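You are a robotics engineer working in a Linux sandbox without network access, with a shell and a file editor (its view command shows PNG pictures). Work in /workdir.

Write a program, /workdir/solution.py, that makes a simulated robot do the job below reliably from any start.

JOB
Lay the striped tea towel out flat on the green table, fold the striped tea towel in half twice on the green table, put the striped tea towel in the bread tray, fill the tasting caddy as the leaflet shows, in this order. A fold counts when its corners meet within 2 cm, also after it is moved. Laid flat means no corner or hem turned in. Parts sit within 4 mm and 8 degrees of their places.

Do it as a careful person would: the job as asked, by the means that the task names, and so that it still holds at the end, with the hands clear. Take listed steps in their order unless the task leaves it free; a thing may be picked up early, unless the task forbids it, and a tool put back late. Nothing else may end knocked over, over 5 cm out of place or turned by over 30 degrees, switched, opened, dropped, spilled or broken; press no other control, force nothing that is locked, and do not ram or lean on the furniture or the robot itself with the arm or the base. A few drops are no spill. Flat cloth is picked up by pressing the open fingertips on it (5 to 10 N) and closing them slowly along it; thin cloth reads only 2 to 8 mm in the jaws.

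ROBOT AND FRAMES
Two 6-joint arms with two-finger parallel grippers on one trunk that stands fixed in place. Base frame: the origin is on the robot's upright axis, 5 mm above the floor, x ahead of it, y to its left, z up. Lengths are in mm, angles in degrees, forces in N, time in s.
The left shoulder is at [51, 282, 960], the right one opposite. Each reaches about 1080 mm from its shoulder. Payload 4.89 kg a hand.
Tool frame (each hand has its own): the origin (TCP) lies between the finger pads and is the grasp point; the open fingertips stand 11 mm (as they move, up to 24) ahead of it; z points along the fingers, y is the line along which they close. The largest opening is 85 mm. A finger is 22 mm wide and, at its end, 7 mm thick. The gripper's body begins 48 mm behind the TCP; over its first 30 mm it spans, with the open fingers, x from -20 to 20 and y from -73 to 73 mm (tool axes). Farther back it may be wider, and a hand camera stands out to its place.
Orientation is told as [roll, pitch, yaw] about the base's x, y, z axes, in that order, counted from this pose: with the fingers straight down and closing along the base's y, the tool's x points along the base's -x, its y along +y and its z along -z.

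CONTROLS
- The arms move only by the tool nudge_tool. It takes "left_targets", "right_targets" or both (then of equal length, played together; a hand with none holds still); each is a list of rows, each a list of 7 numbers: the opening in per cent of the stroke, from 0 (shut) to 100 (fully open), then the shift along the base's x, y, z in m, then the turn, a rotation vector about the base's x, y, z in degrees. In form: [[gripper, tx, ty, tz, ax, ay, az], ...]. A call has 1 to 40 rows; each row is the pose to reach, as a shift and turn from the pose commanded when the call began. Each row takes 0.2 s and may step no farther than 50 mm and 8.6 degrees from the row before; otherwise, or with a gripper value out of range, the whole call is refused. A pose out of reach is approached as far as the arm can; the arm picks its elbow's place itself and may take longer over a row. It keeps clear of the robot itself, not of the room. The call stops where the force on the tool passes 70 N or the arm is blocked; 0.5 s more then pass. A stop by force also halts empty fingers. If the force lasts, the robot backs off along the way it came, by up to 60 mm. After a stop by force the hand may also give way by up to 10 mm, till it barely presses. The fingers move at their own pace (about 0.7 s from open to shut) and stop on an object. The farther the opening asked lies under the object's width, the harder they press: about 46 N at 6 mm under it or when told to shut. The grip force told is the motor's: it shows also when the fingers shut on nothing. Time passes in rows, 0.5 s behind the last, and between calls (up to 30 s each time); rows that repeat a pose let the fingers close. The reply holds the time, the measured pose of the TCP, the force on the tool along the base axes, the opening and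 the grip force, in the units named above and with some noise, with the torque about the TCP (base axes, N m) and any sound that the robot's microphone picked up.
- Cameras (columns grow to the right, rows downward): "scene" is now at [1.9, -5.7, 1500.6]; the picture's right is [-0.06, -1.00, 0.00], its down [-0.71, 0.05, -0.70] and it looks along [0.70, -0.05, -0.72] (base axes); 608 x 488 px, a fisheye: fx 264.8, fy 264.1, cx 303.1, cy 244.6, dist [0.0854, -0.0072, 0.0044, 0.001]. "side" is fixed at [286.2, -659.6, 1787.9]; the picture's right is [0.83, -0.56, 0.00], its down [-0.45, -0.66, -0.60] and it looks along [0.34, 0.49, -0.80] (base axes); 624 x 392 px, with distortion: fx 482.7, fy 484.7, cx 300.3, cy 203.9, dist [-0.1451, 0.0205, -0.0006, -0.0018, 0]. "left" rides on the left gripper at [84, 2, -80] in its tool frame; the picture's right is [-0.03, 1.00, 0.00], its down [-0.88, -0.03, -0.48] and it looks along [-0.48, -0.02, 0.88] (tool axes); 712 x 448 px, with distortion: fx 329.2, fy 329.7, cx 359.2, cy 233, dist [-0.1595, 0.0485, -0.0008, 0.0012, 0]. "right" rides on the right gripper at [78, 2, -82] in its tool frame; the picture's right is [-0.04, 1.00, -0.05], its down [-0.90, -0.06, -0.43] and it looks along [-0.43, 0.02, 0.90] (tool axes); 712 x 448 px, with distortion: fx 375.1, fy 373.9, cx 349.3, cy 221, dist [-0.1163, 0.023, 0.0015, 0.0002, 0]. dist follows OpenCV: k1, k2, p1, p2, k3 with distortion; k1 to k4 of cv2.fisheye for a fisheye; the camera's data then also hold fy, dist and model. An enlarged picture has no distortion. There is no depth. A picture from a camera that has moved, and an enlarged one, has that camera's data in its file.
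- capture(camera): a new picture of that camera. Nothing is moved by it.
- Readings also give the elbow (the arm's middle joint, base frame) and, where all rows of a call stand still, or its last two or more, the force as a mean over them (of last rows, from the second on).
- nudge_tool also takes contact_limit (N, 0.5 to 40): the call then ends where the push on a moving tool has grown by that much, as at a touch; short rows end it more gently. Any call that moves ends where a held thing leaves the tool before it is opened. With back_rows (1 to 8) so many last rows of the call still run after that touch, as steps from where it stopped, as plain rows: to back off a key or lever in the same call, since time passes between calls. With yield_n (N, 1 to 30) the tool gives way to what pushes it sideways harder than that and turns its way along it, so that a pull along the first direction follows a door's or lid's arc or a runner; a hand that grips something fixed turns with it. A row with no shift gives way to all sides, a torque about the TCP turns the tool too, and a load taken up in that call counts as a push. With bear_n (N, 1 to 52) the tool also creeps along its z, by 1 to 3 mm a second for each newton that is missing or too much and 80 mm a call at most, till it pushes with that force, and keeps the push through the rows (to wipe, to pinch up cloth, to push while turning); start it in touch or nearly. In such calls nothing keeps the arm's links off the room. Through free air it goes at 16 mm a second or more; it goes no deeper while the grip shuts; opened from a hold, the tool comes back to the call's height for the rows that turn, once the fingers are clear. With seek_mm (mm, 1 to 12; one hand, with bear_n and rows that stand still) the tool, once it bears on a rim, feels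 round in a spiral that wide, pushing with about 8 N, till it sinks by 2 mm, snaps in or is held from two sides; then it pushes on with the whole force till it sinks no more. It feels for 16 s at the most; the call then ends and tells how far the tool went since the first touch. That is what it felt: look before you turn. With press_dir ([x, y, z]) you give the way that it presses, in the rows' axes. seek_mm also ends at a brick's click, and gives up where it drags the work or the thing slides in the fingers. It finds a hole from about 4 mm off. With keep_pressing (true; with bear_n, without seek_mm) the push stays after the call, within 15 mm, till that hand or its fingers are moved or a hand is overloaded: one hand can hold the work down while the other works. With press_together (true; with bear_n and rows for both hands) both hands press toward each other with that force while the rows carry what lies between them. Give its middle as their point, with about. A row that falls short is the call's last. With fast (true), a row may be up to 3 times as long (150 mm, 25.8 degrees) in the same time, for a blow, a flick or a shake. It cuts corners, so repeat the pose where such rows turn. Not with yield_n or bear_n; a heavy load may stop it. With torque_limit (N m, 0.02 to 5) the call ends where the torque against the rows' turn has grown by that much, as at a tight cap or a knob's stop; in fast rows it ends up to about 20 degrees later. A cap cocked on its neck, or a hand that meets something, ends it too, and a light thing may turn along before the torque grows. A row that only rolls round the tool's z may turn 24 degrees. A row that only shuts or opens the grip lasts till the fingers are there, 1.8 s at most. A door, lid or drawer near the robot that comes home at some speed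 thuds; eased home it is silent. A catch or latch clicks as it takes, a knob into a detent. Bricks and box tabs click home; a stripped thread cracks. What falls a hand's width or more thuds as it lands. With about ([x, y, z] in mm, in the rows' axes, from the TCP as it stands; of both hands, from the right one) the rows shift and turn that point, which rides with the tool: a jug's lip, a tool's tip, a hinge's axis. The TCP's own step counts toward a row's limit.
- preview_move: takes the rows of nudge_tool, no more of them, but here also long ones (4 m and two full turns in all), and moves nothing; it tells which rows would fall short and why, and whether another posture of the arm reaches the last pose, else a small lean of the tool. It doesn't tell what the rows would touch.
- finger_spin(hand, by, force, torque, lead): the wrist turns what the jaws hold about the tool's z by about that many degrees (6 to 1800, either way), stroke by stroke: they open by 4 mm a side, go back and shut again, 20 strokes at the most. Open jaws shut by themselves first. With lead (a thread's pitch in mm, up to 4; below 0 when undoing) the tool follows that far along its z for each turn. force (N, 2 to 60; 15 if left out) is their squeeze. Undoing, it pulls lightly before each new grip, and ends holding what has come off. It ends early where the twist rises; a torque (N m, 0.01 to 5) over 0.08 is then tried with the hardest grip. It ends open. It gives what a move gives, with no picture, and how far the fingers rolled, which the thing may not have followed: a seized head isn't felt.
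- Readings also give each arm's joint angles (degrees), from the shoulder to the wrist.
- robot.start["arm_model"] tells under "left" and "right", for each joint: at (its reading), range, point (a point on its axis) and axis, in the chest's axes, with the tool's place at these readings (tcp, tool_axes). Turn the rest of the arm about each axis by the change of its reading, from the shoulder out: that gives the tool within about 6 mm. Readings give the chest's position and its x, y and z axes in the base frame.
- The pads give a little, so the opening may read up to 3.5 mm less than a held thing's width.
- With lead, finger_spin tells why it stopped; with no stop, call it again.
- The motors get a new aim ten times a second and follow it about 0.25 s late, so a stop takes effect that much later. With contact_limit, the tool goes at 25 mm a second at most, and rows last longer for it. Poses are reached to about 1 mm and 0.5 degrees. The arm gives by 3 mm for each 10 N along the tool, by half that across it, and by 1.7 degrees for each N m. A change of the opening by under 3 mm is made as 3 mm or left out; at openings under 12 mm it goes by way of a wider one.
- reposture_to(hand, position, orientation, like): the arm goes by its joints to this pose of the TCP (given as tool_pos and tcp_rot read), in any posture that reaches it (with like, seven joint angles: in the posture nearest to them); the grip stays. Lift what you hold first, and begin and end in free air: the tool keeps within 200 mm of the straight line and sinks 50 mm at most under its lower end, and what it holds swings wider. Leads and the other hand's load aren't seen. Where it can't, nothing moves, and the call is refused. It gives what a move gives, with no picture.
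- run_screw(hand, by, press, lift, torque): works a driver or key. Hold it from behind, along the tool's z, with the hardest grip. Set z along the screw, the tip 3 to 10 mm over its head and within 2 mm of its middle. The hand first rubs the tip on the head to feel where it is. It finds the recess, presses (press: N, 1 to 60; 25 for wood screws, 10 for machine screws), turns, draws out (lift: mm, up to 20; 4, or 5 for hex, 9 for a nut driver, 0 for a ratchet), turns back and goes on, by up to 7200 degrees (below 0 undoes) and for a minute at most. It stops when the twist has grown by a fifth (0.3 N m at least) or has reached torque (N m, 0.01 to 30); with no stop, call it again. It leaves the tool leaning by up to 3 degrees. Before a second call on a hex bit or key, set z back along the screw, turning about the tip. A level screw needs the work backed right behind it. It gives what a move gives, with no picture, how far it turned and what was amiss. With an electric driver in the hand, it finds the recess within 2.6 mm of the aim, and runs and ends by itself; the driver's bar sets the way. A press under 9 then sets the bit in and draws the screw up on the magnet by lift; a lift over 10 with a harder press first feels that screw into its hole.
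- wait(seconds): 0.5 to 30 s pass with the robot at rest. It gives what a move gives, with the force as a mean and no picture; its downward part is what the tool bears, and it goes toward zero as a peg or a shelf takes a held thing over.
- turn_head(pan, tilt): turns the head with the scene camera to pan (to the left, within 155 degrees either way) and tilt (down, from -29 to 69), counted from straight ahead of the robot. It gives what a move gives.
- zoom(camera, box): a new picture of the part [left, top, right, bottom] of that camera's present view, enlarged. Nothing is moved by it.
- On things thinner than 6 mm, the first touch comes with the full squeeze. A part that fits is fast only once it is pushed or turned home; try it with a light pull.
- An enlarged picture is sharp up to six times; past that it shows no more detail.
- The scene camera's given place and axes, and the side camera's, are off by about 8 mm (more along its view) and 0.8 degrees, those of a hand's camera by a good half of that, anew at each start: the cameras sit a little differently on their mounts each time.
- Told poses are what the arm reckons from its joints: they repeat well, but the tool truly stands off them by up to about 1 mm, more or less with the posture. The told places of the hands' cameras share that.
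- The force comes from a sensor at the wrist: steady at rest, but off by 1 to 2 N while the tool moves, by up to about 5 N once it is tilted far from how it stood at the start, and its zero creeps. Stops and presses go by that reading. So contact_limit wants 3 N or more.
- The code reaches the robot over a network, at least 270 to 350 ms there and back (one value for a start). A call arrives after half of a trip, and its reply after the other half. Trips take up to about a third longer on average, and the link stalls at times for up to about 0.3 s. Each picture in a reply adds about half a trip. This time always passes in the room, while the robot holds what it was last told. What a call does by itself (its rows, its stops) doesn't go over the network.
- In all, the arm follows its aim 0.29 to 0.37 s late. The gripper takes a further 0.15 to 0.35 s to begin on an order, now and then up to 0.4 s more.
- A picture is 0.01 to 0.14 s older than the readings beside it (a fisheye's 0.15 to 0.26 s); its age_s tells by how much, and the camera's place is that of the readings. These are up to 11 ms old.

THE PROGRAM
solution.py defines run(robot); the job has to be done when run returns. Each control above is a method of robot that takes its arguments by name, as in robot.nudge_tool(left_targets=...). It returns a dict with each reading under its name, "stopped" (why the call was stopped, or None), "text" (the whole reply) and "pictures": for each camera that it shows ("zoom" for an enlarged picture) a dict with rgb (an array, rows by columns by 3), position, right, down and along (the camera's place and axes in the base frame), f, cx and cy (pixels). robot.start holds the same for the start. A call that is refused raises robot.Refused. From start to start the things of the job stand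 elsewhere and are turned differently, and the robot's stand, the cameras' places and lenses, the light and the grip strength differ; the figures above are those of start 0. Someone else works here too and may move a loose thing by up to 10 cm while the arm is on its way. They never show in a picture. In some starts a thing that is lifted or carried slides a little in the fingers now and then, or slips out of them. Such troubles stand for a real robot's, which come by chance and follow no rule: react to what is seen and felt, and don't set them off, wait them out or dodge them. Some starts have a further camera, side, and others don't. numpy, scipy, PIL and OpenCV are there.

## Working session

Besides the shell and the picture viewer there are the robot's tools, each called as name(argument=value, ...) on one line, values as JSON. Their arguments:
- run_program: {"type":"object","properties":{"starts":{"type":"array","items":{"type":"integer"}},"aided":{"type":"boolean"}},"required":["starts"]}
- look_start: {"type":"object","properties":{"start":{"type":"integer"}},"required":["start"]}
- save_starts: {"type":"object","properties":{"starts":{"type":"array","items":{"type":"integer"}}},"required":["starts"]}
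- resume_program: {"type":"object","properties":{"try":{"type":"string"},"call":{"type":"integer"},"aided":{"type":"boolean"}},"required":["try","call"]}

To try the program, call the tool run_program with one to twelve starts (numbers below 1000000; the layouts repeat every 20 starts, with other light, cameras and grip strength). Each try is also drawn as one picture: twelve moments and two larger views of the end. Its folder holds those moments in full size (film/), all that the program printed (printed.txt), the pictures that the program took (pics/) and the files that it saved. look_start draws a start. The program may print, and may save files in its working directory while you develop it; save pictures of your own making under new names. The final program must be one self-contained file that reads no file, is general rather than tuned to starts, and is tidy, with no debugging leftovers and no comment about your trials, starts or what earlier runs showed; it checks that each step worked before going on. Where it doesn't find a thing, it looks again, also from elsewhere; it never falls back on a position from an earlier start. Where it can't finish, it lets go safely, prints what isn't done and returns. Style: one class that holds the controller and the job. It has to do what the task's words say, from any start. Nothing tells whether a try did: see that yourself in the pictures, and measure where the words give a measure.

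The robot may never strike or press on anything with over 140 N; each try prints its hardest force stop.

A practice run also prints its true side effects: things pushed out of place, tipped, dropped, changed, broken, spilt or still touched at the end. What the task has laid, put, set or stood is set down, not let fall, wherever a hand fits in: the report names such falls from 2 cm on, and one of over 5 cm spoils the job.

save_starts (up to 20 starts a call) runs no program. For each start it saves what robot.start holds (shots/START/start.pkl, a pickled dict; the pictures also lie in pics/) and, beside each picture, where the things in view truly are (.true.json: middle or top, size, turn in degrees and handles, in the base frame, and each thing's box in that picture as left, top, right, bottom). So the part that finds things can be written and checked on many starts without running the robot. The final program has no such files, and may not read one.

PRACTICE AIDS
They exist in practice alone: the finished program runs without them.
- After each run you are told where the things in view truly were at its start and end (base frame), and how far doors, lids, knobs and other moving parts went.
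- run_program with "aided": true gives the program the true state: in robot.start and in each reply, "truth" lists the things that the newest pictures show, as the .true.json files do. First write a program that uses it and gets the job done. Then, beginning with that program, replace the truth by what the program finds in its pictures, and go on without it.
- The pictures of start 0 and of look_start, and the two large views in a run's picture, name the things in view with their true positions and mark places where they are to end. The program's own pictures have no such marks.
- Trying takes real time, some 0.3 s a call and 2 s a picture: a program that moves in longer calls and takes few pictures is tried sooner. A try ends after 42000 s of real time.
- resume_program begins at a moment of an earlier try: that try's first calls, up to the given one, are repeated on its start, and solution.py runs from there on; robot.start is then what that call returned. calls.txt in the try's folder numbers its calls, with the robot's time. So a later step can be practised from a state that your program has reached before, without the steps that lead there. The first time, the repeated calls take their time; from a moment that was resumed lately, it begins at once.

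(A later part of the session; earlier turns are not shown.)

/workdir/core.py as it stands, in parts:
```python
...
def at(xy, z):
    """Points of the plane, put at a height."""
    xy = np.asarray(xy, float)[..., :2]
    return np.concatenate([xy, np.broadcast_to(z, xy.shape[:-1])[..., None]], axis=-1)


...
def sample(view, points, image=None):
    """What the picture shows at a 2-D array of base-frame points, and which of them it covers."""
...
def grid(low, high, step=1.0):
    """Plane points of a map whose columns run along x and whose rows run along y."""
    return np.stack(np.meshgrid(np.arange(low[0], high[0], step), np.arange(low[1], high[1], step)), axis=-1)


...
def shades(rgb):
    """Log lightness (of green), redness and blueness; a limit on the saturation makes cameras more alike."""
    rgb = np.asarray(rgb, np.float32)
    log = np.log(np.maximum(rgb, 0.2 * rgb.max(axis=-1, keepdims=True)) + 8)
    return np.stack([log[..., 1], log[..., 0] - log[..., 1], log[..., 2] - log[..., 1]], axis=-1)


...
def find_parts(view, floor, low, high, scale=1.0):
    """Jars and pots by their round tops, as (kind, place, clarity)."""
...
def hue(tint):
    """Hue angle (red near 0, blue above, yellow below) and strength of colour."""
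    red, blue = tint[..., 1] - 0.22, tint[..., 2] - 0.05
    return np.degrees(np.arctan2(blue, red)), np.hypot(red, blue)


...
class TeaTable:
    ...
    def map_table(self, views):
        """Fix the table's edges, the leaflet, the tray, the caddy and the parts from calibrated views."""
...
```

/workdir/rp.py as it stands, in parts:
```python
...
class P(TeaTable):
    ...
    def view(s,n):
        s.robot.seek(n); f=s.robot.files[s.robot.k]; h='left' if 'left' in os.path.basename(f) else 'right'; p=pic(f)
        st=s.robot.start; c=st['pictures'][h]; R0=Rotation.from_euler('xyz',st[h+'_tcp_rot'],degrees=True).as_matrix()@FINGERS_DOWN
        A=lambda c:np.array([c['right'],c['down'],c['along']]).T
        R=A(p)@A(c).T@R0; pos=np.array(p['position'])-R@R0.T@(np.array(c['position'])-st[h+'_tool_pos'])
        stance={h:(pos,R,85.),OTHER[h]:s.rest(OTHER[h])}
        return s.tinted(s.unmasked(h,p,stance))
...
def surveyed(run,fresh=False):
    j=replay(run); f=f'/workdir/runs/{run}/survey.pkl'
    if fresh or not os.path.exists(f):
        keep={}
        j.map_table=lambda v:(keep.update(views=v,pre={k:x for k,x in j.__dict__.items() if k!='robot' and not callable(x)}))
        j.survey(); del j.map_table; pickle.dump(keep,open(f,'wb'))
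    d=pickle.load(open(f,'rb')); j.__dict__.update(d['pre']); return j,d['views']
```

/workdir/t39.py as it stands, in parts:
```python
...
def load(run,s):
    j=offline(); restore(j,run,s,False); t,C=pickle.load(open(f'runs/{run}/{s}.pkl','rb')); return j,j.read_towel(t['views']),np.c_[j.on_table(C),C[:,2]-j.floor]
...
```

View /workdir/v/a.png

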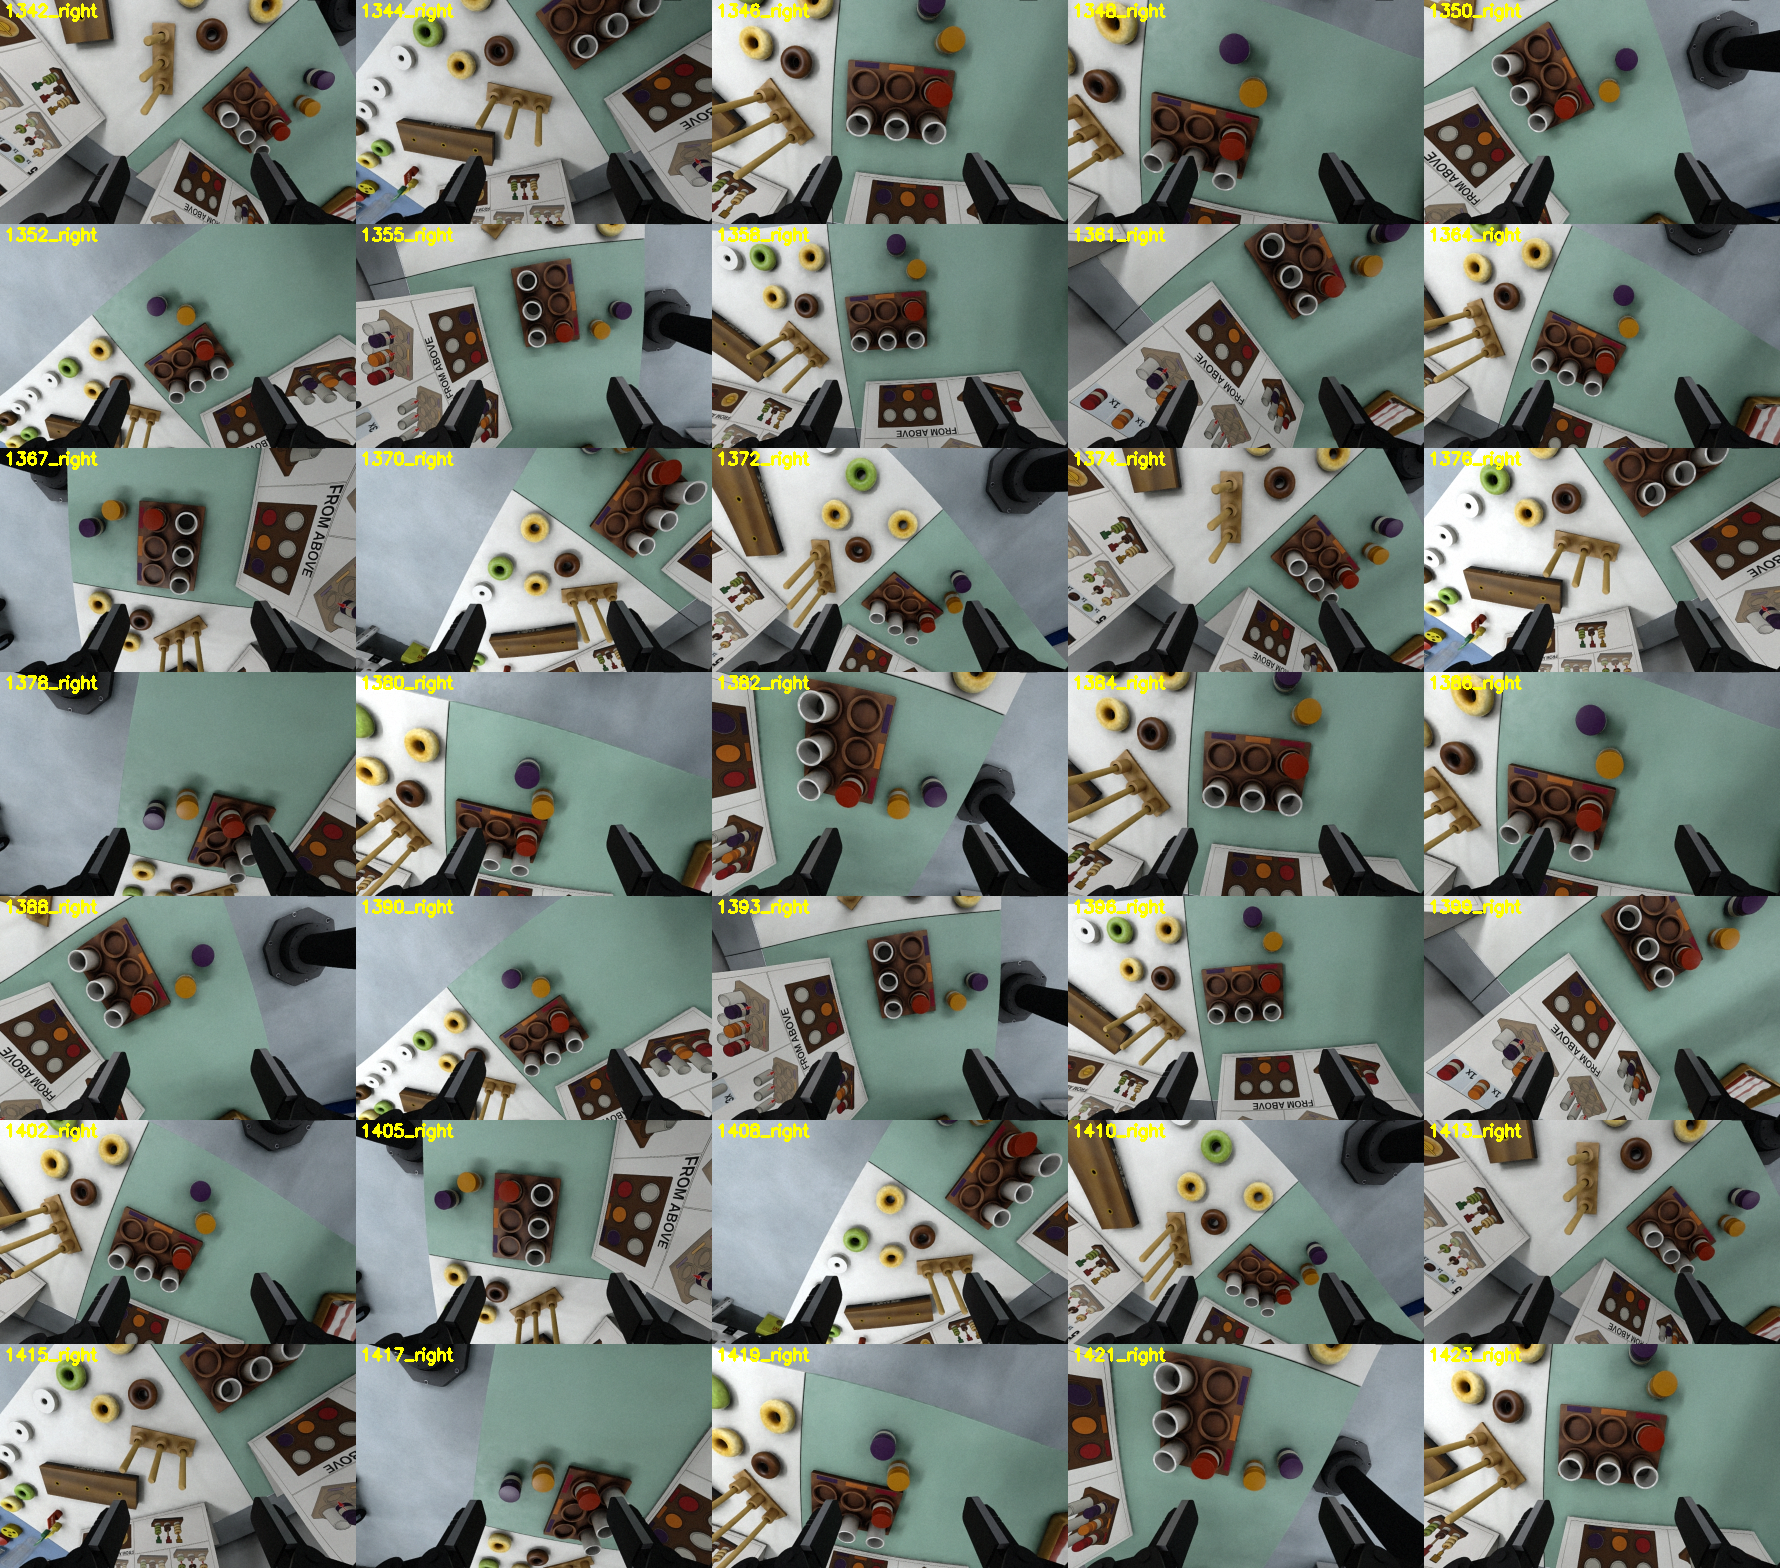

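```bash
cd /workdir && cat src/a_head.py src/c_things.py
```

```text
"""Lay a tea towel flat, fold it twice, put it in the bread tray and fill the tasting caddy.

Lengths are in mm and angles in degrees, in the base frame, unless a name says otherwise.
"""
import functools
import itertools

import cv2
import numpy as np
from scipy import ndimage, optimize
from scipy.spatial.transform import Rotation

STEPS = ("lay the towel flat", "fold it twice", "put it in the bread tray", "fill the tasting caddy")
HANDS = ("left", "right")
SIDE = {"left": 1.0, "right": -1.0}
OTHER = {"left": "right", "right": "left"}
UP = np.array([0.0, 0.0, 1.0])
FINGERS_DOWN = np.diag([-1.0, 1.0, -1.0])
CELL = 2.5
LEVELS = np.array([6.0, 26.0, 36.0, 56.0, 90.0, 130.0, 175.0, 240.0, 330.0])


class Trouble(Exception):
    """A step of the job could not be done."""


# ---------------------------------------------------------------- geometry

def unit(v):
    v = np.asarray(v, float)
    return v / max(np.linalg.norm(v), 1e-9)


def dist(a, b):
    return float(np.linalg.norm(np.asarray(a, float) - b))


def heading(angle):
    return np.array([np.cos(np.radians(angle)), np.sin(np.radians(angle))])


def bearing(v):
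    return float(np.degrees(np.arctan2(v[1], v[0])))


def across(v):
    return np.array([-v[1], v[0]])


def wrap(angle, period=360.0):
    return (angle + period / 2) % period - period / 2


def at(xy, z):
    """Points of the plane, put at a height."""
    xy = np.asarray(xy, float)[..., :2]
    return np.concatenate([xy, np.broadcast_to(z, xy.shape[:-1])[..., None]], axis=-1)


def turn(rotvec):
    return Rotation.from_rotvec(rotvec, degrees=True).as_matrix()


def turn_between(a, b):
    return Rotation.from_matrix(b @ a.T).as_rotvec(degrees=True)


def attitude(yaw=0.0, lean=0.0, toward=0.0):
    """Tool axes: fingers down and turned by yaw, then leant so that they point toward a bearing."""
    return turn(-lean * at(across(heading(toward)), 0.0)) @ turn(yaw * UP) @ FINGERS_DOWN


def raised(hold, height):
    """A hold (see TeaTable.hold) that is so much higher."""
    return hold + height * np.eye(6)[2]


def tip_reach(opening):
    """How far the fingertips stand ahead of the TCP."""
    return float(np.interp(opening, [0, 35, 55, 70, 85], [24.0, 23.5, 20.5, 16.5, 11.0]))


@functools.lru_cache(64)
def finger_balls(opening):
    """Both fingers as balls (x, y, z, radius) in the tool frame."""
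    half, tip = opening / 2, tip_reach(opening)
    shape = [(6, half + 4, tip - 5, 5.5), (5, half + 6, tip - 18, 7), (4, half + 9, tip - 32, 10),
             (0, half + 18, tip - 50, 18), (0, 38 + 0.18 * opening, -60, 22)]
    return np.unique([(a * x, b * y, z, r) for x, y, z, r in shape for a in (1, -1) for b in (1, -1)], axis=0)


# ---------------------------------------------------------------- cameras

def project(view, points):
    """Pixels of base-frame points; points that the lens cannot see land far outside the picture."""
    q = (np.asarray(points, float) - view["origin"]) @ view["axes"].T
    depth = np.maximum(q[..., 2], 1e-6)
    x, y = q[..., 0] / depth, q[..., 1] / depth
    r2 = np.minimum(x * x + y * y, 1e4)
    k = view["dist"]
    if view["fisheye"]:
        r = np.sqrt(r2) + 1e-12
        t = np.arctan(r)
        gain = t * np.polyval([k[3], k[2], k[1], k[0], 1.0], t * t) / r
        u, v = x * gain, y * gain
    else:
        gain = np.polyval([k[4], k[1], k[0], 1.0], r2)
        u = x * gain + 2 * k[2] * x * y + k[3] * (r2 + 2 * x * x)
        v = y * gain + k[2] * (r2 + 2 * y * y) + 2 * k[3] * x * y
    pixels = np.stack([u, v], axis=-1) * view["focal"] + view["centre"]
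    return np.where((r2 > (30.0 if view["fisheye"] else 3.0))[..., None], -1e4, pixels)


def rays(view, pixels):
    """Unit directions, in the base frame, of pixels."""
    pixels = np.asarray(pixels, float).reshape(-1, 1, 2)
    lens = np.diag([*view["focal"], 1.0])
    lens[:2, 2] = view["centre"]
    if view["fisheye"]:
        flat = cv2.fisheye.undistortPoints(pixels, lens, view["dist"])
    else:
        flat = cv2.undistortPointsIter(pixels, lens, view["dist"], None, None, (cv2.TERM_CRITERIA_COUNT, 30, 0))
    directions = at(flat[:, 0], 1.0) @ view["axes"]
    return directions / np.linalg.norm(directions, axis=1, keepdims=True)


def make_view(picture, error=np.zeros(6)):
    """A picture with its camera model; error is the mount's shift and turn in the camera's axes."""
    axes = np.array([picture["right"], picture["down"], picture["along"]], float)
    return {"rgb": np.asarray(picture["rgb"], np.uint8),
            "origin": np.asarray(picture["position"], float) + error[:3] @ axes,
            "axes": turn(error[3:]) @ axes,
            "focal": np.array([picture["f"], picture.get("fy", picture["f"])], float),
            "centre": np.array([picture["cx"], picture["cy"]], float),
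            "dist": np.asarray(picture.get("dist", np.zeros(5)), float),
            "fisheye": picture.get("model") == "fisheye"}


def sample(view, points, image=None):
    """What the picture shows at a 2-D array of base-frame points, and which of them it covers."""
    image = view["rgb"] if image is None else image
    pixels = project(view, points).astype(np.float32)
    seen = np.all((pixels >= 0) & (pixels <= np.array(image.shape[1::-1]) - 1), axis=-1)
    if "hidden" in view:
        seen &= cv2.remap(view["hidden"], pixels, None, cv2.INTER_NEAREST) == 0
    return cv2.remap(image, pixels, None, cv2.INTER_LINEAR), seen


def grid(low, high, step=1.0):
    """Plane points of a map whose columns run along x and whose rows run along y."""
    return np.stack(np.meshgrid(np.arange(low[0], high[0], step), np.arange(low[1], high[1], step)), axis=-1)


def ball_gap(a, b):
    """The least distance between two sets of balls (x, y, z, radius)."""
    return float((np.linalg.norm(a[:, None, :3] - b[:, :3], axis=-1) - a[:, None, 3] - b[:, 3]).min())


# ---------------------------------------------------------------- things on the table

JARS = ("red", "orange", "purple")
PART_RADIUS, POT_BORE = 17.4, 14.3
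PART_HEIGHT = {"pot": 47.9, "red": 42.4, "orange": 42.4, "purple": 42.4}
PART_COUNT = {"pot": 3, "red": 1, "orange": 1, "purple": 1}
TIP_SPINS = (100, -100, 135, -135)
JAR_BAND, HOLLOW = (-0.27, 0.02), 0.15
TRAY_HEIGHT, TRAY_FLOOR = 30.0, 5.0
SOCKET_PITCH, SOCKET_RADIUS, SOCKET_HEIGHT, SOCKET_FLOOR = 55.6, 24.5, 21.9, 11.0
CADDY_CLARITY = 0.6
LABELS = np.array([(column * SOCKET_PITCH, -58.5) for column in (-1, 0, 1)])
SOCKETS = SOCKET_PITCH * np.array([(column, row) for row in (0.5, -0.5) for column in (-1, 0, 1)])


def disc(radius):
    return cv2.getStructuringElement(cv2.MORPH_ELLIPSE, (2 * int(radius) + 1,) * 2)


def grow(mask, radius):
    return cv2.dilate(mask.astype(np.uint8), disc(radius)) > 0


def shrink(mask, radius):
    return cv2.erode(mask.astype(np.uint8), disc(radius)) > 0


def blobs(mask, least=1):
    """The connected parts of a mask, largest first."""
    labels, _ = ndimage.label(mask)
    sizes = np.bincount(labels.ravel())[1:]
    return [labels == k + 1 for k in np.argsort(-sizes) if sizes[k] >= least]


def outline(mask):
    contours, _ = cv2.findContours(mask.astype(np.uint8), cv2.RETR_EXTERNAL, cv2.CHAIN_APPROX_NONE)
    return max(contours, key=len)[:, 0].astype(np.float32)


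def ring(count):
    return heading(np.arange(count) * 360.0 / count).T


def placed(points, middle, angle):
    """Points of a thing's own frame in the base frame."""
    return np.asarray(points, float) @ np.array([heading(angle), heading(angle + 90)]) + middle


def shades(rgb):
    """Log lightness (of green), redness and blueness; a limit on the saturation makes cameras more alike."""
    rgb = np.asarray(rgb, np.float32)
    log = np.log(np.maximum(rgb, 0.2 * rgb.max(axis=-1, keepdims=True)) + 8)
    return np.stack([log[..., 1], log[..., 0] - log[..., 1], log[..., 2] - log[..., 1]], axis=-1)


def table_shade(rgb):
    """The shade of the table among some pixels: the least red one that is common."""
    shade = shades(rgb).reshape(-1, 3)
    shade = shade[abs(shade[:, 1] - np.percentile(shade[:, 1], 15)) <= 0.07]
    return np.median(shade, axis=0)


def is_table(tint):
    """Which pixels show the table top, lit or in shadow; a tint is a shade less the table's."""
    return (tint[..., 1] < 0.1) & (tint[..., 2] < 0.15) & (tint[..., 0] > -1.5)


def part_colours(tint):
    """For each kind of part, where a tint is that of its top; the caddy's wood is darker in red than the lids."""
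    angle, strength = hue(tint)
    glow = tint[..., 0] + tint[..., 1]
    return {"pot": (strength < 0.2) & (tint[..., 1] > 0.08),
            "purple": (strength >= 0.2) & (angle > 41) & (angle < 110),
            "red": (angle > -30) & (angle < 41) & ((strength > 1.1) | (strength > 0.5) & (glow > 0.05)),
            "orange": (strength >= 0.2) & (angle > -100) & (angle <= -30) & (glow > np.where(strength > 1.25, 0.1, 0.27))}


def find_parts(view, floor, low, high, scale=1.0):
    """Jars and pots by their round tops, as (kind, place, clarity)."""
    height = floor + 45 * scale
    image, seen = sample(view, at(grid(low, high), height))
    log = cv2.GaussianBlur(np.log(image.astype(np.float32) + 20), (0, 0), 0.7)
    slope_y, slope_x = np.gradient(log, axis=(0, 1))
    radii = PART_RADIUS * scale * np.array([0.84, 0.92, 1.0, 1.08])
    votes = np.zeros((len(radii), *seen.shape), np.float32)
    for x, y in ring(24)[:12].astype(np.float32):
        radial, sideways = (abs(slope_x * a + slope_y * b).max(axis=-1) for a, b in ((x, y), (-y, x)))
        edge = cv2.dilate(np.clip((radial - 2 * sideways) / 0.03, 0, 1), disc(1))
        for vote, radius in zip(votes, radii):
            for sign in (1, -1):
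                vote += np.roll(edge, (round(sign * radius * y), round(sign * radius * x)), (0, 1)) / 24
    votes = cv2.GaussianBlur(votes.max(axis=0), (0, 0), 0.8) * shrink(seen, 20)
    tint = shades(image) - view["table"]
    parts = []
    for row, column in np.argwhere((votes > 0.7) & (votes == cv2.dilate(votes, np.ones((25, 25))))):
        spots = np.array([column, row]) + np.arange(1, 20 * scale)[:, None, None] * ring(24)
        patch = cv2.remap(tint, spots.astype(np.float32), None, cv2.INTER_LINEAR)
        middle = np.median(patch[:14], axis=(0, 1))
        kind = next((kind for kind, shows in part_colours(middle).items() if shows), None)
        even = np.mean(abs(patch[:14, :, 1:] - middle[1:]).max(axis=-1) < (0.15 if kind == "pot" else 0.45))
        hollow = np.mean(patch[13:, :, 0].max(axis=0) > patch[10:14, :, 0].min(axis=0) + 0.12)
        if kind and even > 0.85 and (kind != "pot" or hollow > 0.7 and patch[13:, :, 0].max(axis=0).min() > -0.3):
            place = on_plane(view, project(view, at(low + np.array([column, row]), height)),
                             floor + PART_HEIGHT[kind] * scale)[0]
            parts.append((kind, place, float(votes[row, column])))
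    return parts


def fit_circles(view, circles, start, steps):
    """Fit parameters so that circles follow edges; circles(p) gives middles, radius, height and the edge's sign."""
    image = cv2.GaussianBlur(np.log(view["rgb"].astype(np.float32) + 20), (0, 0), 1.0)
    spokes = ring(48)

    def weakness(p, width):
        middles, radius, height, sign = circles(p)
        (inner, seen), (outer, also) = (sample(view, at(middles[:, None] + (radius + d) * spokes, height), image)
                                        for d in (-width, width))
        step = sign * (inner - outer).mean(axis=-1) if sign else abs(inner - outer).max(axis=-1)
        return -np.mean(np.arcsinh(step / 0.15) * seen * also)

    best = np.array(start, float)
    for width in (2.5, 1.2, 0.6):
        simplex = np.vstack([best, best + np.diag(steps) * width])
        best = optimize.minimize(weakness, best, (width,), "Nelder-Mead",
                                 options={"initial_simplex": simplex, "xatol": 0.02, "fatol": 1e-3}).x
    return best, -weakness(best, 1.2)


def hue(tint):
    """Hue angle (red near 0, blue above, yellow below) and strength of colour."""
    red, blue = tint[..., 1] - 0.22, tint[..., 2] - 0.05
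    return np.degrees(np.arctan2(blue, red)), np.hypot(red, blue)


def is_wood(tint):
    """Warm colours of any kind: wood is told from stripes and lids by its breadth."""
    angle, strength = hue(tint)
    return (strength > 0.17) & (tint[..., 1] > 0.25) & (angle < 75) & (angle > -100)


def is_red(tint):
    angle, strength = hue(tint)
    return (strength > 0.4) & (angle > -55) & (angle < 45)


def find_caddies(view, floor, low, high):
    """Middle, direction of the rows and scale of whatever looks like the caddy's sockets, the clearest first."""
    image, seen = sample(view, at(grid(low, high, 2), floor + 12))
    tint = shades(image) - view["table"]
    wood = ndimage.binary_fill_holes(shrink(grow(is_wood(tint) & seen, 1), 1))
    fits = []
    for piece in blobs(grow(shrink(wood, 15), 15), 2500):
        middle, sides, angle = cv2.minAreaRect(outline(piece) * 2)
        angle, scale = angle + 90 * (sides[1] > sides[0]), max(sides) / 174
        covered = max(128 * scale - min(sides), 6) * heading(angle + 90)
        if max(sides) < 225:
            fits.append(max((fit_caddy(view, floor, [*(low + middle + share * covered), angle, scale])
                             for share in (0, 0.5, -0.5)), key=lambda fit: fit[1]))
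    return [fit for fit, clarity in sorted(fits, key=lambda f: -f[1]) if clarity > CADDY_CLARITY]


def centre_part(view, part, floor, scale):
    """The exact place of a part, from the rim of its top; None if that does not show near its place."""
    radius, sign = (POT_BORE, -1) if part["kind"] == "pot" else (PART_RADIUS, 0)
    height = floor + part["foot"] + PART_HEIGHT[part["kind"]] * scale
    for start in part["place"] + np.vstack([(0, 0), 3.5 * ring(4)]):
        place, clarity = fit_circles(view, lambda p: (p[None], radius * scale, height, sign), start, [1.0, 1.0])
        if clarity > 1.4 and dist(place, part["place"]) < 8:
            return place
    return None


def find_tray(view, floor, low, high):
    """Middle, direction of the long side, length and width of the tray, or None."""
    image, seen = sample(view, at(grid(low, high, 2), floor + TRAY_HEIGHT))
    for piece in blobs(grow(shrink(is_wood(shades(image) - view["table"]) & seen, 12), 12), 8000):
        middle, sides, angle = cv2.minAreaRect(outline(piece) * 2)
        whole = seen[grow(piece, 2) & ~piece].mean() > 0.85 and 4 * piece.sum() > 0.7 * np.prod(sides)
        if whole and 150 < min(sides) < 260 and 215 < max(sides) < 330:
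            return low + middle, wrap(angle + 90 * (sides[1] > sides[0]), 180), max(sides), min(sides)
    return None


def fit_caddy(view, floor, start):
    """Fit the rims of the caddy's sockets to a view, beginning with a guess; tell the fit and its clarity."""
    return fit_circles(view, lambda p: (placed(SOCKETS * p[3], p[:2], p[2]), SOCKET_RADIUS * p[3],
                                        floor + SOCKET_HEIGHT * p[3], 1), start, [1.5, 1.5, 1, 0.01])


def read_labels(view, floor, caddy):
    """The caddy, turned so that its second row is the labelled one, and the kind of part for each socket."""
    def label_shades(fit):
        spots = LABELS[:, None] + grid((-12, -1.5), (13, 2), 1.5).reshape(-1, 2)
        image, _ = sample(view, at(placed(spots * fit[3], fit[:2], fit[2]), floor + SOCKET_FLOOR * fit[3]))
        return np.median(shades(image), axis=1)

    caddy = max((caddy, caddy + [0, 0, 180, 0]), key=lambda fit: label_shades(fit).std(axis=0).prod())
    light, red, blue = label_shades(caddy).T
    order = max(itertools.permutations(JARS), key=lambda o: light[o.index("orange")] + (blue - red)[o.index("purple")])
    return caddy, ["pot"] * 3 + list(order)


def part_masks(view, kind):
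    """Four soft channels of a view: where it shows a kind of part's colour, white and the table, and its lightness."""
    tint = shades(cv2.GaussianBlur(view["rgb"], (0, 0), 0.7)) - view["table"]
    white = (hue(tint)[1] < 0.3) & (tint[..., 1] > 0.08) & (tint[..., 0] > -0.3)
    colour = np.mean([part_colours(tint + [gain, 0, 0])[kind] | white & (kind == "pot") for gain in (0, 0.2, 0.4)], axis=0)
    return cv2.GaussianBlur(np.float32(np.dstack([colour, white, is_table(tint), tint[..., 0]])), (0, 0), 1.0)


def pose_match(view, kind, poses, scale, edge):
    """How well a view shows a part in each of some poses, by its wall, its nearer end and what is around it.

    White around it counts against a pose, unless the lightness steps within a distance, edge, of its outline.
    """
    axis, sight = part_axis(poses), view["origin"] - poses[:, :3]
    sight /= np.linalg.norm(sight, axis=1, keepdims=True)
    side, facing = np.cross(axis, sight), np.sum(axis * sight, axis=1)
    broad = np.linalg.norm(side, axis=1)
    side *= PART_RADIUS * scale / broad[:, None]

    def shown(spots, sign):
        frame = np.stack([PART_HEIGHT[kind] * scale * (sign * axis.T).T, np.cross(side, axis), side], axis=1)
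        values, seen = sample(view, poses[:, None, :3] + np.array(spots) @ frame, view["masks"])
        return np.moveaxis(values, -1, 0) * seen

    def rim(beyond):
        reach, bulge = 0.5 + beyond / PART_HEIGHT[kind], 1 + beyond / PART_RADIUS
        return shown([(way * reach, *-way * bulge * heading(angle)) for way in (-1, 1) for angle in range(-85, 86, 34)]
                     + [(along, 0, y) for along in (-0.3, 0, 0.3) for y in (-bulge, bulge)], np.sign(facing))

    spots = [(along, *heading(angle)) for along in np.linspace(-0.45, 0.45, 10) for angle in (-60, -25, 0, 25, 60)]
    colour, white, table, _ = shown(spots, 1.0)
    wall = np.where([kind == "pot" or JAR_BAND[0] < spot[0] < JAR_BAND[1] for spot in spots], white, colour) - table
    colour, _, table, _ = shown([(0.5, *0.85 * spoke) for spoke in ring(8)], np.sign(facing))
    end = (colour - table).mean(axis=1)
    if edge and kind != "pot":
        lid = shown([(0.5, *radius * spoke) for radius in (0.25, 0.6) for spoke in ring(6)], np.sign(facing))[3]
        end -= 4 * lid.std(axis=1) * abs(facing)
    around = np.tensordot([0.5 * (kind != "pot"), 1, 0, 0], rim(4.8), 1)
    if edge:
        around *= np.exp(-((rim(edge)[3] - rim(-edge)[3]) / 0.06) ** 2)
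    share = broad / (broad + 0.6 * abs(facing))
    return share * wall.mean(axis=1) + (1 - share) * end - 1.4 * around.mean(axis=1)


def part_axis(pose):
    """The direction from a part's bottom to its top; a pose is its middle, and the bearing and rise of that axis."""
    flat, rise = heading(pose[..., 4])[..., None]
    return flat * at(heading(pose[..., 3]).T, 0.0) + rise * UP


def fit_part(views, poses, edge, kind, others, floor, scale):
    """Improve on some poses of a part, clear of other parts; tell the one that best suits the views, and how well."""
    chance = np.random.default_rng(0)
    for spread in (2, 1.5, 1, 0.7, 0) if edge else (6, 5, 4, 3, 2, 1.5, 1, 0.7, 0):
        match = np.mean([pose_match(view, kind, poses, scale, edge * (1 + spread / 2)) for view in views], axis=0)
        match -= (poses[:, 2] < floor + 14) + sum(np.linalg.norm(poses[:, :2] - other, axis=1) < 28 for other in others)
        best = poses[np.argsort(-match)[:100]]
        poses = np.vstack([best, np.resize(best, (2000, 5)) + spread * chance.normal(0, [1, 1, 1, 4, 4], (2000, 5))])
    middle, axis = poses[0, :3], part_axis(poses[0])
    if kind == "pot":
        axis = max((axis, -axis), key=lambda end: hollowness(views, middle, end, scale))
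    return np.array([*middle, bearing(axis), np.degrees(np.arcsin(axis[2]))]), match.max()


def hollowness(views, middle, end, scale):
    """How much darker one end of a pot is inside than at its rim; an end that no view faces gets a middling value."""
    view = max(views, key=lambda v: unit(v["origin"] - middle) @ end)
    sight = unit(view["origin"] - middle)
    if sight @ end < 0.25:
        return HOLLOW
    side = unit(np.cross(end, sight))
    spots = middle + scale * (PART_HEIGHT["pot"] / 2 * end + grid((-20, -4), (21, 5)) @ [side, np.cross(end, side)])
    light = shades(sample(view, spots)[0])[..., 0].mean(axis=0)
    return min(light[:9].max(), light[-9:].max()) - light[11:-11].min()


def peaks(merit, least):
    """The cells at the three highest peaks of a map."""
    found = np.argwhere((merit > least) & (merit == ndimage.maximum_filter(merit, 15)))
    return sorted(map(tuple, found), key=lambda peak: -merit[peak])[:3]


def guess_by_colour(views, cells, free, floor):
    """For the patches of a part's colour: the views that see one, poses of all sorts around it, and no edge."""
    shows, seen = zip(*(sample(view, at(cells, floor + 26), view["masks"][..., 0]) for view in views))
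    share = np.average(shows, axis=0, weights=np.array(seen) + 1e-3)
    merit = ndimage.gaussian_filter(share, 12 / CELL) - ndimage.gaussian_filter(share, 30 / CELL)
    scatter = np.random.default_rng(0).uniform([-24, -24, 16, -180, -90], [24, 24, 42, 180, 90], (15000, 5))
    for peak in peaks(merit * (free & (np.sum(seen, axis=0) > 1)), 0.05):
        yield [view for view, sees in zip(views, seen) if sees[peak]], scatter + [*cells[peak], floor, 0, 0], 0.0


def guess_by_outline(views, cells, free, floor, kind, scale):
    """For the likeliest outlines of a part on its wall or an end: the views that see one, its pose, an edge's width."""
    seen = np.array([shrink(sample(view, at(cells, floor + 26))[1], 18 / CELL) for view in views])
    tried = free & (seen.sum(axis=0) > 1) & np.all(np.indices(free.shape) % 2, axis=0)
    ways = ([(0, 0, PART_RADIUS * scale, angle, 0) for angle in range(0, 360, 15)]
            + [(0, 0, PART_HEIGHT[kind] * scale / 2, 0, rise) for rise in (90, -90)])
    feet, match = at(cells, floor) @ np.eye(3, 5), np.zeros((len(ways), *free.shape))
    for (view, sees), (merit, way) in itertools.product(zip(views, seen & tried), zip(match, ways)):
        if sees.any():
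            merit[sees] += pose_match(view, kind, feet[sees] + way, scale, 2.5)
    for peak in peaks(match.max(axis=0) / np.maximum(seen.sum(axis=0), 1), 0.5):
        pose = feet[peak] + ways[match.argmax(axis=0)[peak]]
        yield [view for view, sees in zip(views, seen) if sees[peak]], pose[None], 1.0


def find_pose(views, kind, cells, green, white, others, floor, scale):
    """The pose of a part that stands or lies anyhow on some green or white cells of the map, or None."""
    views = [{**view, "masks": part_masks(view, kind)} for view in views]
    best, found = 0.0, None
    for seeing, poses, edge in (*guess_by_colour(views, cells, green, floor),
                                *guess_by_outline(views, cells, white, floor, kind, scale)):
        pose, match = fit_part(seeing, poses, edge, kind, others, floor, scale)
        if match > max(best, (0.66 if edge else 0.7) if kind == "pot" else (0.54 if edge else 0.42)):
            best, found = match, pose
    return found
```

```bash
cd /workdir && cat dj.py | head -60; cat dev.py; cat > t97.py <<'E'
from rp import *
import core
j,views=surveyed('087_start157'); j.map_table(views)
print(j.scale,j.floor,[(p['kind'],p['place'].round()) for p in j.parts])
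def diag(view,place):
    floor,scale=j.floor,j.scale
    low=np.array(place)-60;high=low+120
    print([(k,p.round(),round(c,2)) for k,p,c in find_parts(view,floor,low,high,scale)])
    image,seen=sample(view,at(grid(low,high),floor+43*scale))
    t=(shades(image)-view['table'])[52:68,52:68]
    m=np.median(t,axis=(0,1)); print('   rgb',np.median(image[52:68,52:68],axis=(0,1)),'table',view['table'].round(2),'tint',m.round(2),np.round(hue(m),2),'glow',round(m[0]+m[1],2))
for n in (1346,1348,1350,1352,1355,1358,1364,1367,1378,1380,1382):
    print(n); diag(j.view(n),[685.,-287])
E
python3 t97.py
```

```text
"""dev subclass with logging"""
from core import *
from dev import *
def towel_img(j,t,C=None):
    P=grid(t['low'],t['low']+659.5); S=[sample(v,at(P,j.floor+NAP)) for v in t['views']]
    w=np.array([s[1]+1e-3 for s in S])[...,None]; im=((np.array([s[0] for s in S])*w).sum(0)/w.sum(0)).astype(np.uint8)
    im=np.ascontiguousarray(im)
    for p in (outline(t['mask']).astype(int)[::3] if t['mask'].any() else []): im[p[1],p[0]]=(255,255,0)
    for c in t['tips']:
        if c['likeness']>.25:
            q=(c['point']-t['low']).astype(int); cv2.line(im,tuple(q),tuple((q+30*heading(c['short'])).astype(int)),(255,0,255),1)
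            cv2.putText(im,f"{c['likeness']*100:.0f}",tuple((q+-22*heading(c['inward'])+[-14,5]).astype(int)),0,.45,(0,0,0),1)
    if C is not None:
        for k,p in enumerate(C):
            q=(p[:2]-t['low']).astype(int); cv2.circle(im,tuple(q),3,(0,0,255),-1); cv2.putText(im,str(k),tuple(q+4),0,.45,(0,0,255),1)
    return im[110:550,50:560]
class J(TeaTable):
    nsee=0; ndbg=0; film=('taut',)
    def C(s): return np.array(s.robot.thing('towel')[0]['own_corners']) if s.robot.truth and s.robot.thing('towel') else None
    def read_towel(s,*a,**k):
        t=super().read_towel(*a,**k); s.nsee+=1
        kind='top' if len(a[0])>1 else 'one' if a[0][0]['origin'][2]>s.floor+330 else 'close'
        cv2.imwrite(f'see{s.nsee:02d}_{kind}.png',towel_img(s,t,s.C())[...,::-1])
        pickle.dump(({'views':t['views']},s.C()),open(f'see{s.nsee:02d}.pkl','wb')); save(s,f'see{s.nsee:02d}')
        s.robot.log('TC',kind,tc(s) if s.C() is not None else None,s.C() is not None and [s.robot.thing('towel')[0][k] for k in('lies_open','top_z')])
        return t
    limit=4500
    def see_towel(s,*a):
        if time.time()-s.robot.t0>s.limit and s.done==0: raise Trouble('dev time limit')
        return super().see_towel(*a)
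    def debug(s,name,*a):
        s.robot.log('DBG',name,short(a))
        if name not in s.film: return
        s.nsee+=1
        if not hasattr(s,'sv'): s.sv=make_view(s.robot.capture(camera='scene')['pictures']['scene']); s.sv['rgb']=s.sv['rgb'][:1,:1]
        m=np.mean([s.pose(h)[0] for h in s.holders() or HANDS],0)
        p=project(s.sv,at(m,(m[2]+s.floor)/2)); b=(np.r_[p-75,p+75]).astype(int).tolist()
        cv2.imwrite(f'see{s.nsee:02d}_{name}.png',s.robot.zoom(camera='scene',box=b)['pictures']['zoom']['rgb'][...,::-1])
        if s.C() is not None: s.robot.log('TC',name,tc(s))
trace(TeaTable,'inspect','locate','plan_righting','grasp','carry_part','survey','pinch','take_tip','fetch_corner','trail','unfurl','lay_out','take_overhang','shift_tray','see_things','is_spread','put_in_tray','fill_caddy','slide','rub','sweep','square','halve')

def resume(robot,run,name,call,cls=None):
    r=Rec(robot); j=(cls or J)(r); keep={k:getattr(j,k) for k in('state','aim','opening')}
    restore(j,run,name,False); j.__dict__.update(keep); r.n+=call; j.nsee=0
    j.opening={h:0.0 if j.gap(h)<10 else j.gap(h) for h in HANDS}
    return r,j

def variant():
    for k in range(20):
        try: os.mkdir(f'/workdir/var/{k}'); print('variant',k); return k
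        except FileExistsError: pass
def tc(j):
    C=j.C(); return np.c_[j.on_table(C),C[:,2]-j.floor].round().astype(int).tolist()

def whole(robot):
    r=Rec(robot); j=J(r)
    try: j.work()
    finally: r.log('END done',j.done); save(j,'end')
"""development helpers: recorder, loader"""
import pickle,glob,json,time,os,sys,cv2,numpy as np
def load_core():
    ns={}
    for f in sorted(glob.glob('/workdir/src/*.py')): pass
    src=''.join(open(f).read() for f in sorted(glob.glob('/workdir/src/*.py')))
    open('/workdir/core.py','w').write(src)
class Rec:
    cap=1e9
    def __init__(s,robot):
        s._r=robot; s.start=dict(robot.start); s.Refused=robot.Refused; s.n=0; s.t0=time.time()
        if 'arm_model' not in s.start: s.start['arm_model']=pickle.load(open('/workdir/shots/0/start.pkl','rb'))['arm_model']
        s.truth=s.start.get('truth'); s.f=open('log.txt','a'); s.npic=0
        if 'left_tool_pos' not in s.start: s.start.update(robot.wait(seconds=0.5)); s.n+=1
        if not all(h in s.start.get('pictures',{}) for h in ('left','right')):
            s.start['pictures']={h:robot.capture(camera=h)['pictures'][h] for h in ('left','right')}; s.n+=2
    def log(s,*a):
        with np.printoptions(precision=1,suppress=True,linewidth=200): print(*a,file=s.f,flush=True)
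    def thing(s,name): return [t for t in s.truth if name in t['name']]
    def __getattr__(s,name):
        def call(**kw):
            if time.time()-s.t0>s.cap: s.cap+=120; raise TimeoutError('dev cap')
            t=time.time(); r=getattr(s._r,name)(**kw); s.n+=1
            if r.get('truth'): s.truth=r['truth']
            m=f"#{s.n} {name} t={r.get('clock')} real={time.time()-s.t0:.0f}"
            if name=='nudge_tool':
                for h in ('left','right'):
                    if h+'_targets' in kw: m+=f" {h[0].upper()}[{len(kw[h+'_targets'])}] {r[h+'_tool_pos']} {[round(x) for x in r[h+'_tcp_rot']]} F{r[h+'_wrist_force']} g{r[h+'_finger_gap']}"
                m+=' '+str({k:v for k,v in kw.items() if 'targets' not in k} or '')
                if r['stopped']: m+=' STOP '+r['stopped'][:90]
                extra=[l for l in r['text'].split('\n') if not l.startswith(('left_','right_','clock','chest','head','left joints','right joints')) and l.strip() and l not in (r['stopped'] or '')]
                if extra and not r['stopped']: m+=' TXT '+' | '.join(extra)[:200]
            elif name in('capture','zoom'):
                m+=f" {kw['camera']} pic{s.npic}"; s.npic+=1
                if r.get('truth') and s.thing('towel'): T=s.thing('towel')[0]; m+=f" TRUE {np.array(T['own_corners']).astype(int).tolist()} open {T['lies_open']} top {T['top_z']}"
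            s.log(m)
            with open('replies.pkl','ab') as f: pickle.dump((name,kw,{**r,'pictures':{c:{**p,'rgb':cv2.imencode('.png',p['rgb'],[cv2.IMWRITE_PNG_COMPRESSION,1])[1]} for c,p in r.get('pictures',{}).items()}}),f)
            return r
        return call
def pics(run):
    out=[]
    for f in sorted(glob.glob(run+'/pics/*.png'),key=lambda f:int(os.path.basename(f).split('_')[0])):
        if os.path.basename(f).startswith('000'): continue
        out.append(f)
    return out
def pic(f):
    p=json.load(open(f[:-4]+'.json')); p['rgb']=cv2.imread(f)[...,::-1].copy(); return p
def replies(run):
    out=[]
    with open(run+'/replies.pkl','rb') as f:
        while True:
            try: out.append(pickle.load(f))
            except EOFError: return out
def sheet(name,ims,cols,rgb=True):
    H=max(i.shape[0] for i in ims); W=max(i.shape[1] for i in ims)
    ims=[np.dstack([i]*3) if i.ndim==2 else i for i in ims]
    ims=[np.pad(i,((0,H-i.shape[0]+2),(0,W-i.shape[1]+2),(0,0))) for i in ims]
    ims+=[ims[0]*0]*(-len(ims)%cols)
    im=np.vstack([np.hstack(ims[i:i+cols]) for i in range(0,len(ims),cols)]).astype(np.uint8)
    cv2.imwrite(name,im[...,::-1] if rgb else im)
def label(im,t,p=(4,16)):
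    im=np.ascontiguousarray(im); cv2.putText(im,str(t),p,0,.55,(255,0,255),2); return im
def offline(cls=None):
    import core,types
    st=pickle.load(open('/workdir/shots/0/start.pkl','rb'))
    return (cls or core.TeaTable)(types.SimpleNamespace(start=st,log=lambda *a:None))
def sub(f,a,b,n=1):
    p=glob.glob(f'/workdir/src/{f}*.py')[0]; s=open(p).read(); assert s.count(a)>=1 and (n==0 or s.count(a)==n),(f,a,s.count(a)); open(p,'w').write(s.replace(a,b)); load_core()
def redef(f,code):
    """replace (or append) the functions given in code in src file f"""
    import re
    p=glob.glob(f'/workdir/src/{f}*.py')[0]; s=open(p).read()
    ind=re.search(r'^( *)def ',code,re.M).group(1)
    for part in re.split(rf'^(?={ind}def )',code,flags=re.M):
        if not part.strip(): continue
        name=re.match(r' *def (\w+)',part).group(1); part=part.rstrip('\n')+'\n'
        m=re.search(rf'^{ind}def {name}\(.*\n(?:\n*{ind}    .*\n)*',s,re.M)
        s=s[:m.start()]+part+s[m.end():] if m else s+('\n' if ind else '\n\n')+part
    open(p,'w').write(s); load_core()
def undef(f,*names):
    import re
    p=glob.glob(f'/workdir/src/{f}*.py')[0]; s=open(p).read()
    for name in names:
        m=re.search(rf'(?<=\n)\n+^( {{0,4}})def {name}\(.*\n(?:\n*\1    .*\n)*',s,re.M); s=s[:m.start()]+s[m.end():]
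    open(p,'w').write(s); load_core()

def decode(r): return {**r,'pictures':{c:{**p,'rgb':cv2.imdecode(p['rgb'],1)} for c,p in r['pictures'].items()}}
def save(j,name):
    pickle.dump({**{k:v for k,v in j.__dict__.items() if k!='robot' and not callable(v)},'ncall':j.robot.n},open(f'state_{name}.pkl','wb')); j.robot.log('STATE',name,'call',j.robot.n)
def restore(j,run,name,live=True):
    d=pickle.load(open(f'/workdir/runs/{run}/state_{name}.pkl','rb'))
    if live: j.robot.n+=d['ncall']
    j.__dict__.update(d); return j
def startno(): return int(os.getcwd().split('start')[-1].split('_')[0])
def trace(cls,*names):
    for n in names:
        def w(self,*a,_f=getattr(cls,n),_n=n,**k):
            t=time.process_time(); r=_f(self,*a,**k); self.robot.log('>>',_n,str(short(a))[:420],'=',short(r),f'cpu {time.process_time()-t:.1f}'); return r
        setattr(cls,n,w)
def short(x):
    if isinstance(x,dict): return {k:short(v) for k,v in x.items() if k not in('rgb',)} if 'rgb' not in x else 'view'
    if isinstance(x,(list,tuple)): return [short(v) for v in x]
    if isinstance(x,np.ndarray): return np.round(x.astype(float),1).tolist() if x.size<9 else 'arr'
    if isinstance(x,(float,np.floating)): return round(float(x),2)
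    if isinstance(x,(np.bool_,np.integer)): return x.item()
    return x
if __name__=='__main__': load_core()
1.0958424569705603 741.0 [('pot', array([ 888., -221.])), ('pot', array([ 909., -355.])), ('pot', array([ 625., -406.])), ('red', array([ 899., -429.])), ('orange', array([ 652., -236.])), ('purple', array([ 629., -322.]))]
1346
[]
   rgb [136.  91.  14.] table [ 4.96 -0.21 -0.08] tint [-0.36  0.58 -0.96] [-70.44   1.07] glow 0.22
1348
[]
   rgb [133.5  88.    9. ] table [ 4.93 -0.21 -0.08] tint [-0.37  0.59 -0.94] [-69.36   1.06] glow 0.22
1350
[('purple', array([ 631., -320.]), 0.79)]
   rgb [148.  99.  12.] table [ 5.04 -0.21 -0.08] tint [-0.37  0.59 -0.97] [-70.19   1.08] glow 0.22
1352
[('purple', array([ 633., -320.]), 0.72), ('purple', array([ 635., -304.]), 0.75)]
   rgb [144.  96.  13.] table [ 5.   -0.21 -0.08] tint [-0.35  0.58 -0.97] [-70.48   1.08] glow 0.23
1355
[('purple', array([ 635., -323.]), 0.85)]
   rgb [142.  96.  19.] table [ 5.01 -0.21 -0.08] tint [-0.37  0.57 -0.97] [-71.12   1.08] glow 0.2
1358
[('purple', array([ 634., -321.]), 0.85)]
   rgb [130.  87.  11.] table [ 4.91 -0.21 -0.08] tint [-0.35  0.59 -0.95] [-69.78   1.06] glow 0.24
1364
[]
   rgb [143.   96.   10.5] table [ 5.   -0.21 -0.08] tint [-0.35  0.59 -0.96] [-70.01   1.08] glow 0.23
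1367
[('purple', array([ 636., -321.]), 0.84)]
   rgb [147. 102.  28.] table [ 5.02 -0.19 -0.07] tint [-0.32  0.54 -1.  ] [-72.79   1.1 ] glow 0.22
1378
[('orange', array([ 684., -288.]), 0.99)]
   rgb [149. 108.  49.] table [ 4.97 -0.2  -0.07] tint [-0.22  0.5  -0.64] [-67.64   0.75] glow 0.29
1380
[]
   rgb [156. 104.  14.] table [ 5.1  -0.21 -0.08] tint [-0.38  0.59 -0.97] [-69.97   1.09] glow 0.21
1382
[('purple', array([ 632., -321.]), 0.92)]
   rgb [148. 100.  18.] table [ 5.01 -0.2  -0.07] tint [-0.33  0.57 -0.98] [-71.07   1.09] glow 0.24
```

```bash
cd /workdir && ls shots | sort -n | tr '\n' ' '; ls shots/157/pics; python3 - <<'E'
import json
d=json.load(open('/workdir/shots/157/pics/000_right.true.json'))
for t in d['things']:
    if any(k in t['name'] for k in ('jar','pot','caddy','table')): print(t)
E
nproc; df -h . | tail -1; grep -n "part_colours\|find_parts" src/*.py
```

```text
0 1 2 3 4 5 6 7 8 9 10 11 12 13 14 15 16 17 18 19 73 74 75 76 77 78 79 80 81 82 83 84 85 86 87 88 89 90 91 92 93 94 95 96 97 98 99 100 101 102 103 104 105 106 107 108 109 110 111 112 113 114 115 116 117 118 119 120 121 122 123 126 127 130 132 133 137 138 139 140 141 142 143 144 145 146 147 148 149 150 151 152 153 154 155 156 157 158 159 160 000_left.json
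000_left.png
000_left.true.json
000_right.json
000_right.png
000_right.true.json
000_scene.json
000_scene.png
000_scene.true.json
000_side.json
000_side.png
000_side.true.json
{'name': 'strawberry jam jar', 'centre': [900.0, -428.0, 764.0], 'size': [39.0, 39.0, 47.0], 'yaw': 166.0, 'tilt': 0, 'foot_top_z': [741.0, 788.0], 'box': [335, 380, 365, 423]}
{'name': 'spoon pot', 'centre': [626.0, -406.0, 767.0], 'size': [39.0, 39.0, 52.0], 'yaw': -170.0, 'tilt': 0, 'foot_top_z': [741.0, 793.0], 'box': [335, 204, 376, 261]}
{'name': 'marmalade jar', 'centre': [653.0, -235.0, 764.0], 'size': [39.0, 39.0, 47.0], 'yaw': 158.0, 'tilt': 0, 'foot_top_z': [741.0, 788.0], 'box': [493, 222, 545, 275]}
{'name': 'spoon pot', 'centre': [910.0, -354.0, 767.0], 'size': [39.0, 39.0, 52.0], 'yaw': -163.0, 'tilt': 0, 'foot_top_z': [741.0, 793.0], 'box': [387, 383, 418, 430]}
{'name': 'blueberry jam jar', 'centre': [631.0, -322.0, 764.0], 'size': [39.0, 39.0, 47.0], 'yaw': 178.0, 'tilt': 0, 'foot_top_z': [741.0, 788.0], 'box': [417, 205, 464, 259]}
{'name': 'spoon pot', 'centre': [888.0, -222.0, 767.0], 'size': [39.0, 39.0, 52.0], 'yaw': -178.0, 'tilt': 0, 'foot_top_z': [741.0, 793.0], 'box': [475, 368, 518, 419]}
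{'name': 'tasting caddy', 'centre': [793.0, -367.0, 753.0], 'size': [191.0, 136.0, 24.0], 'yaw': -94.0, 'tilt': 0, 'foot_top_z': [741.0, 765.0], 'box': [317, 290, 476, 381]}
2
/dev/vda        252G   23G   59G  28% /
src/c_things.py:70:def part_colours(tint):
src/c_things.py:80:def find_parts(view, floor, low, high, scale=1.0):
src/c_things.py:101:        kind = next((kind for kind, shows in part_colours(middle).items() if shows), None)
src/c_things.py:209:    colour = np.mean([part_colours(tint + [gain, 0, 0])[kind] | white & (kind == "pot") for gain in (0, 0.2, 0.4)], axis=0)
src/n_survey.py:202:            for kind, place, clarity in find_parts(view, self.floor, low, high, self.scale):
```

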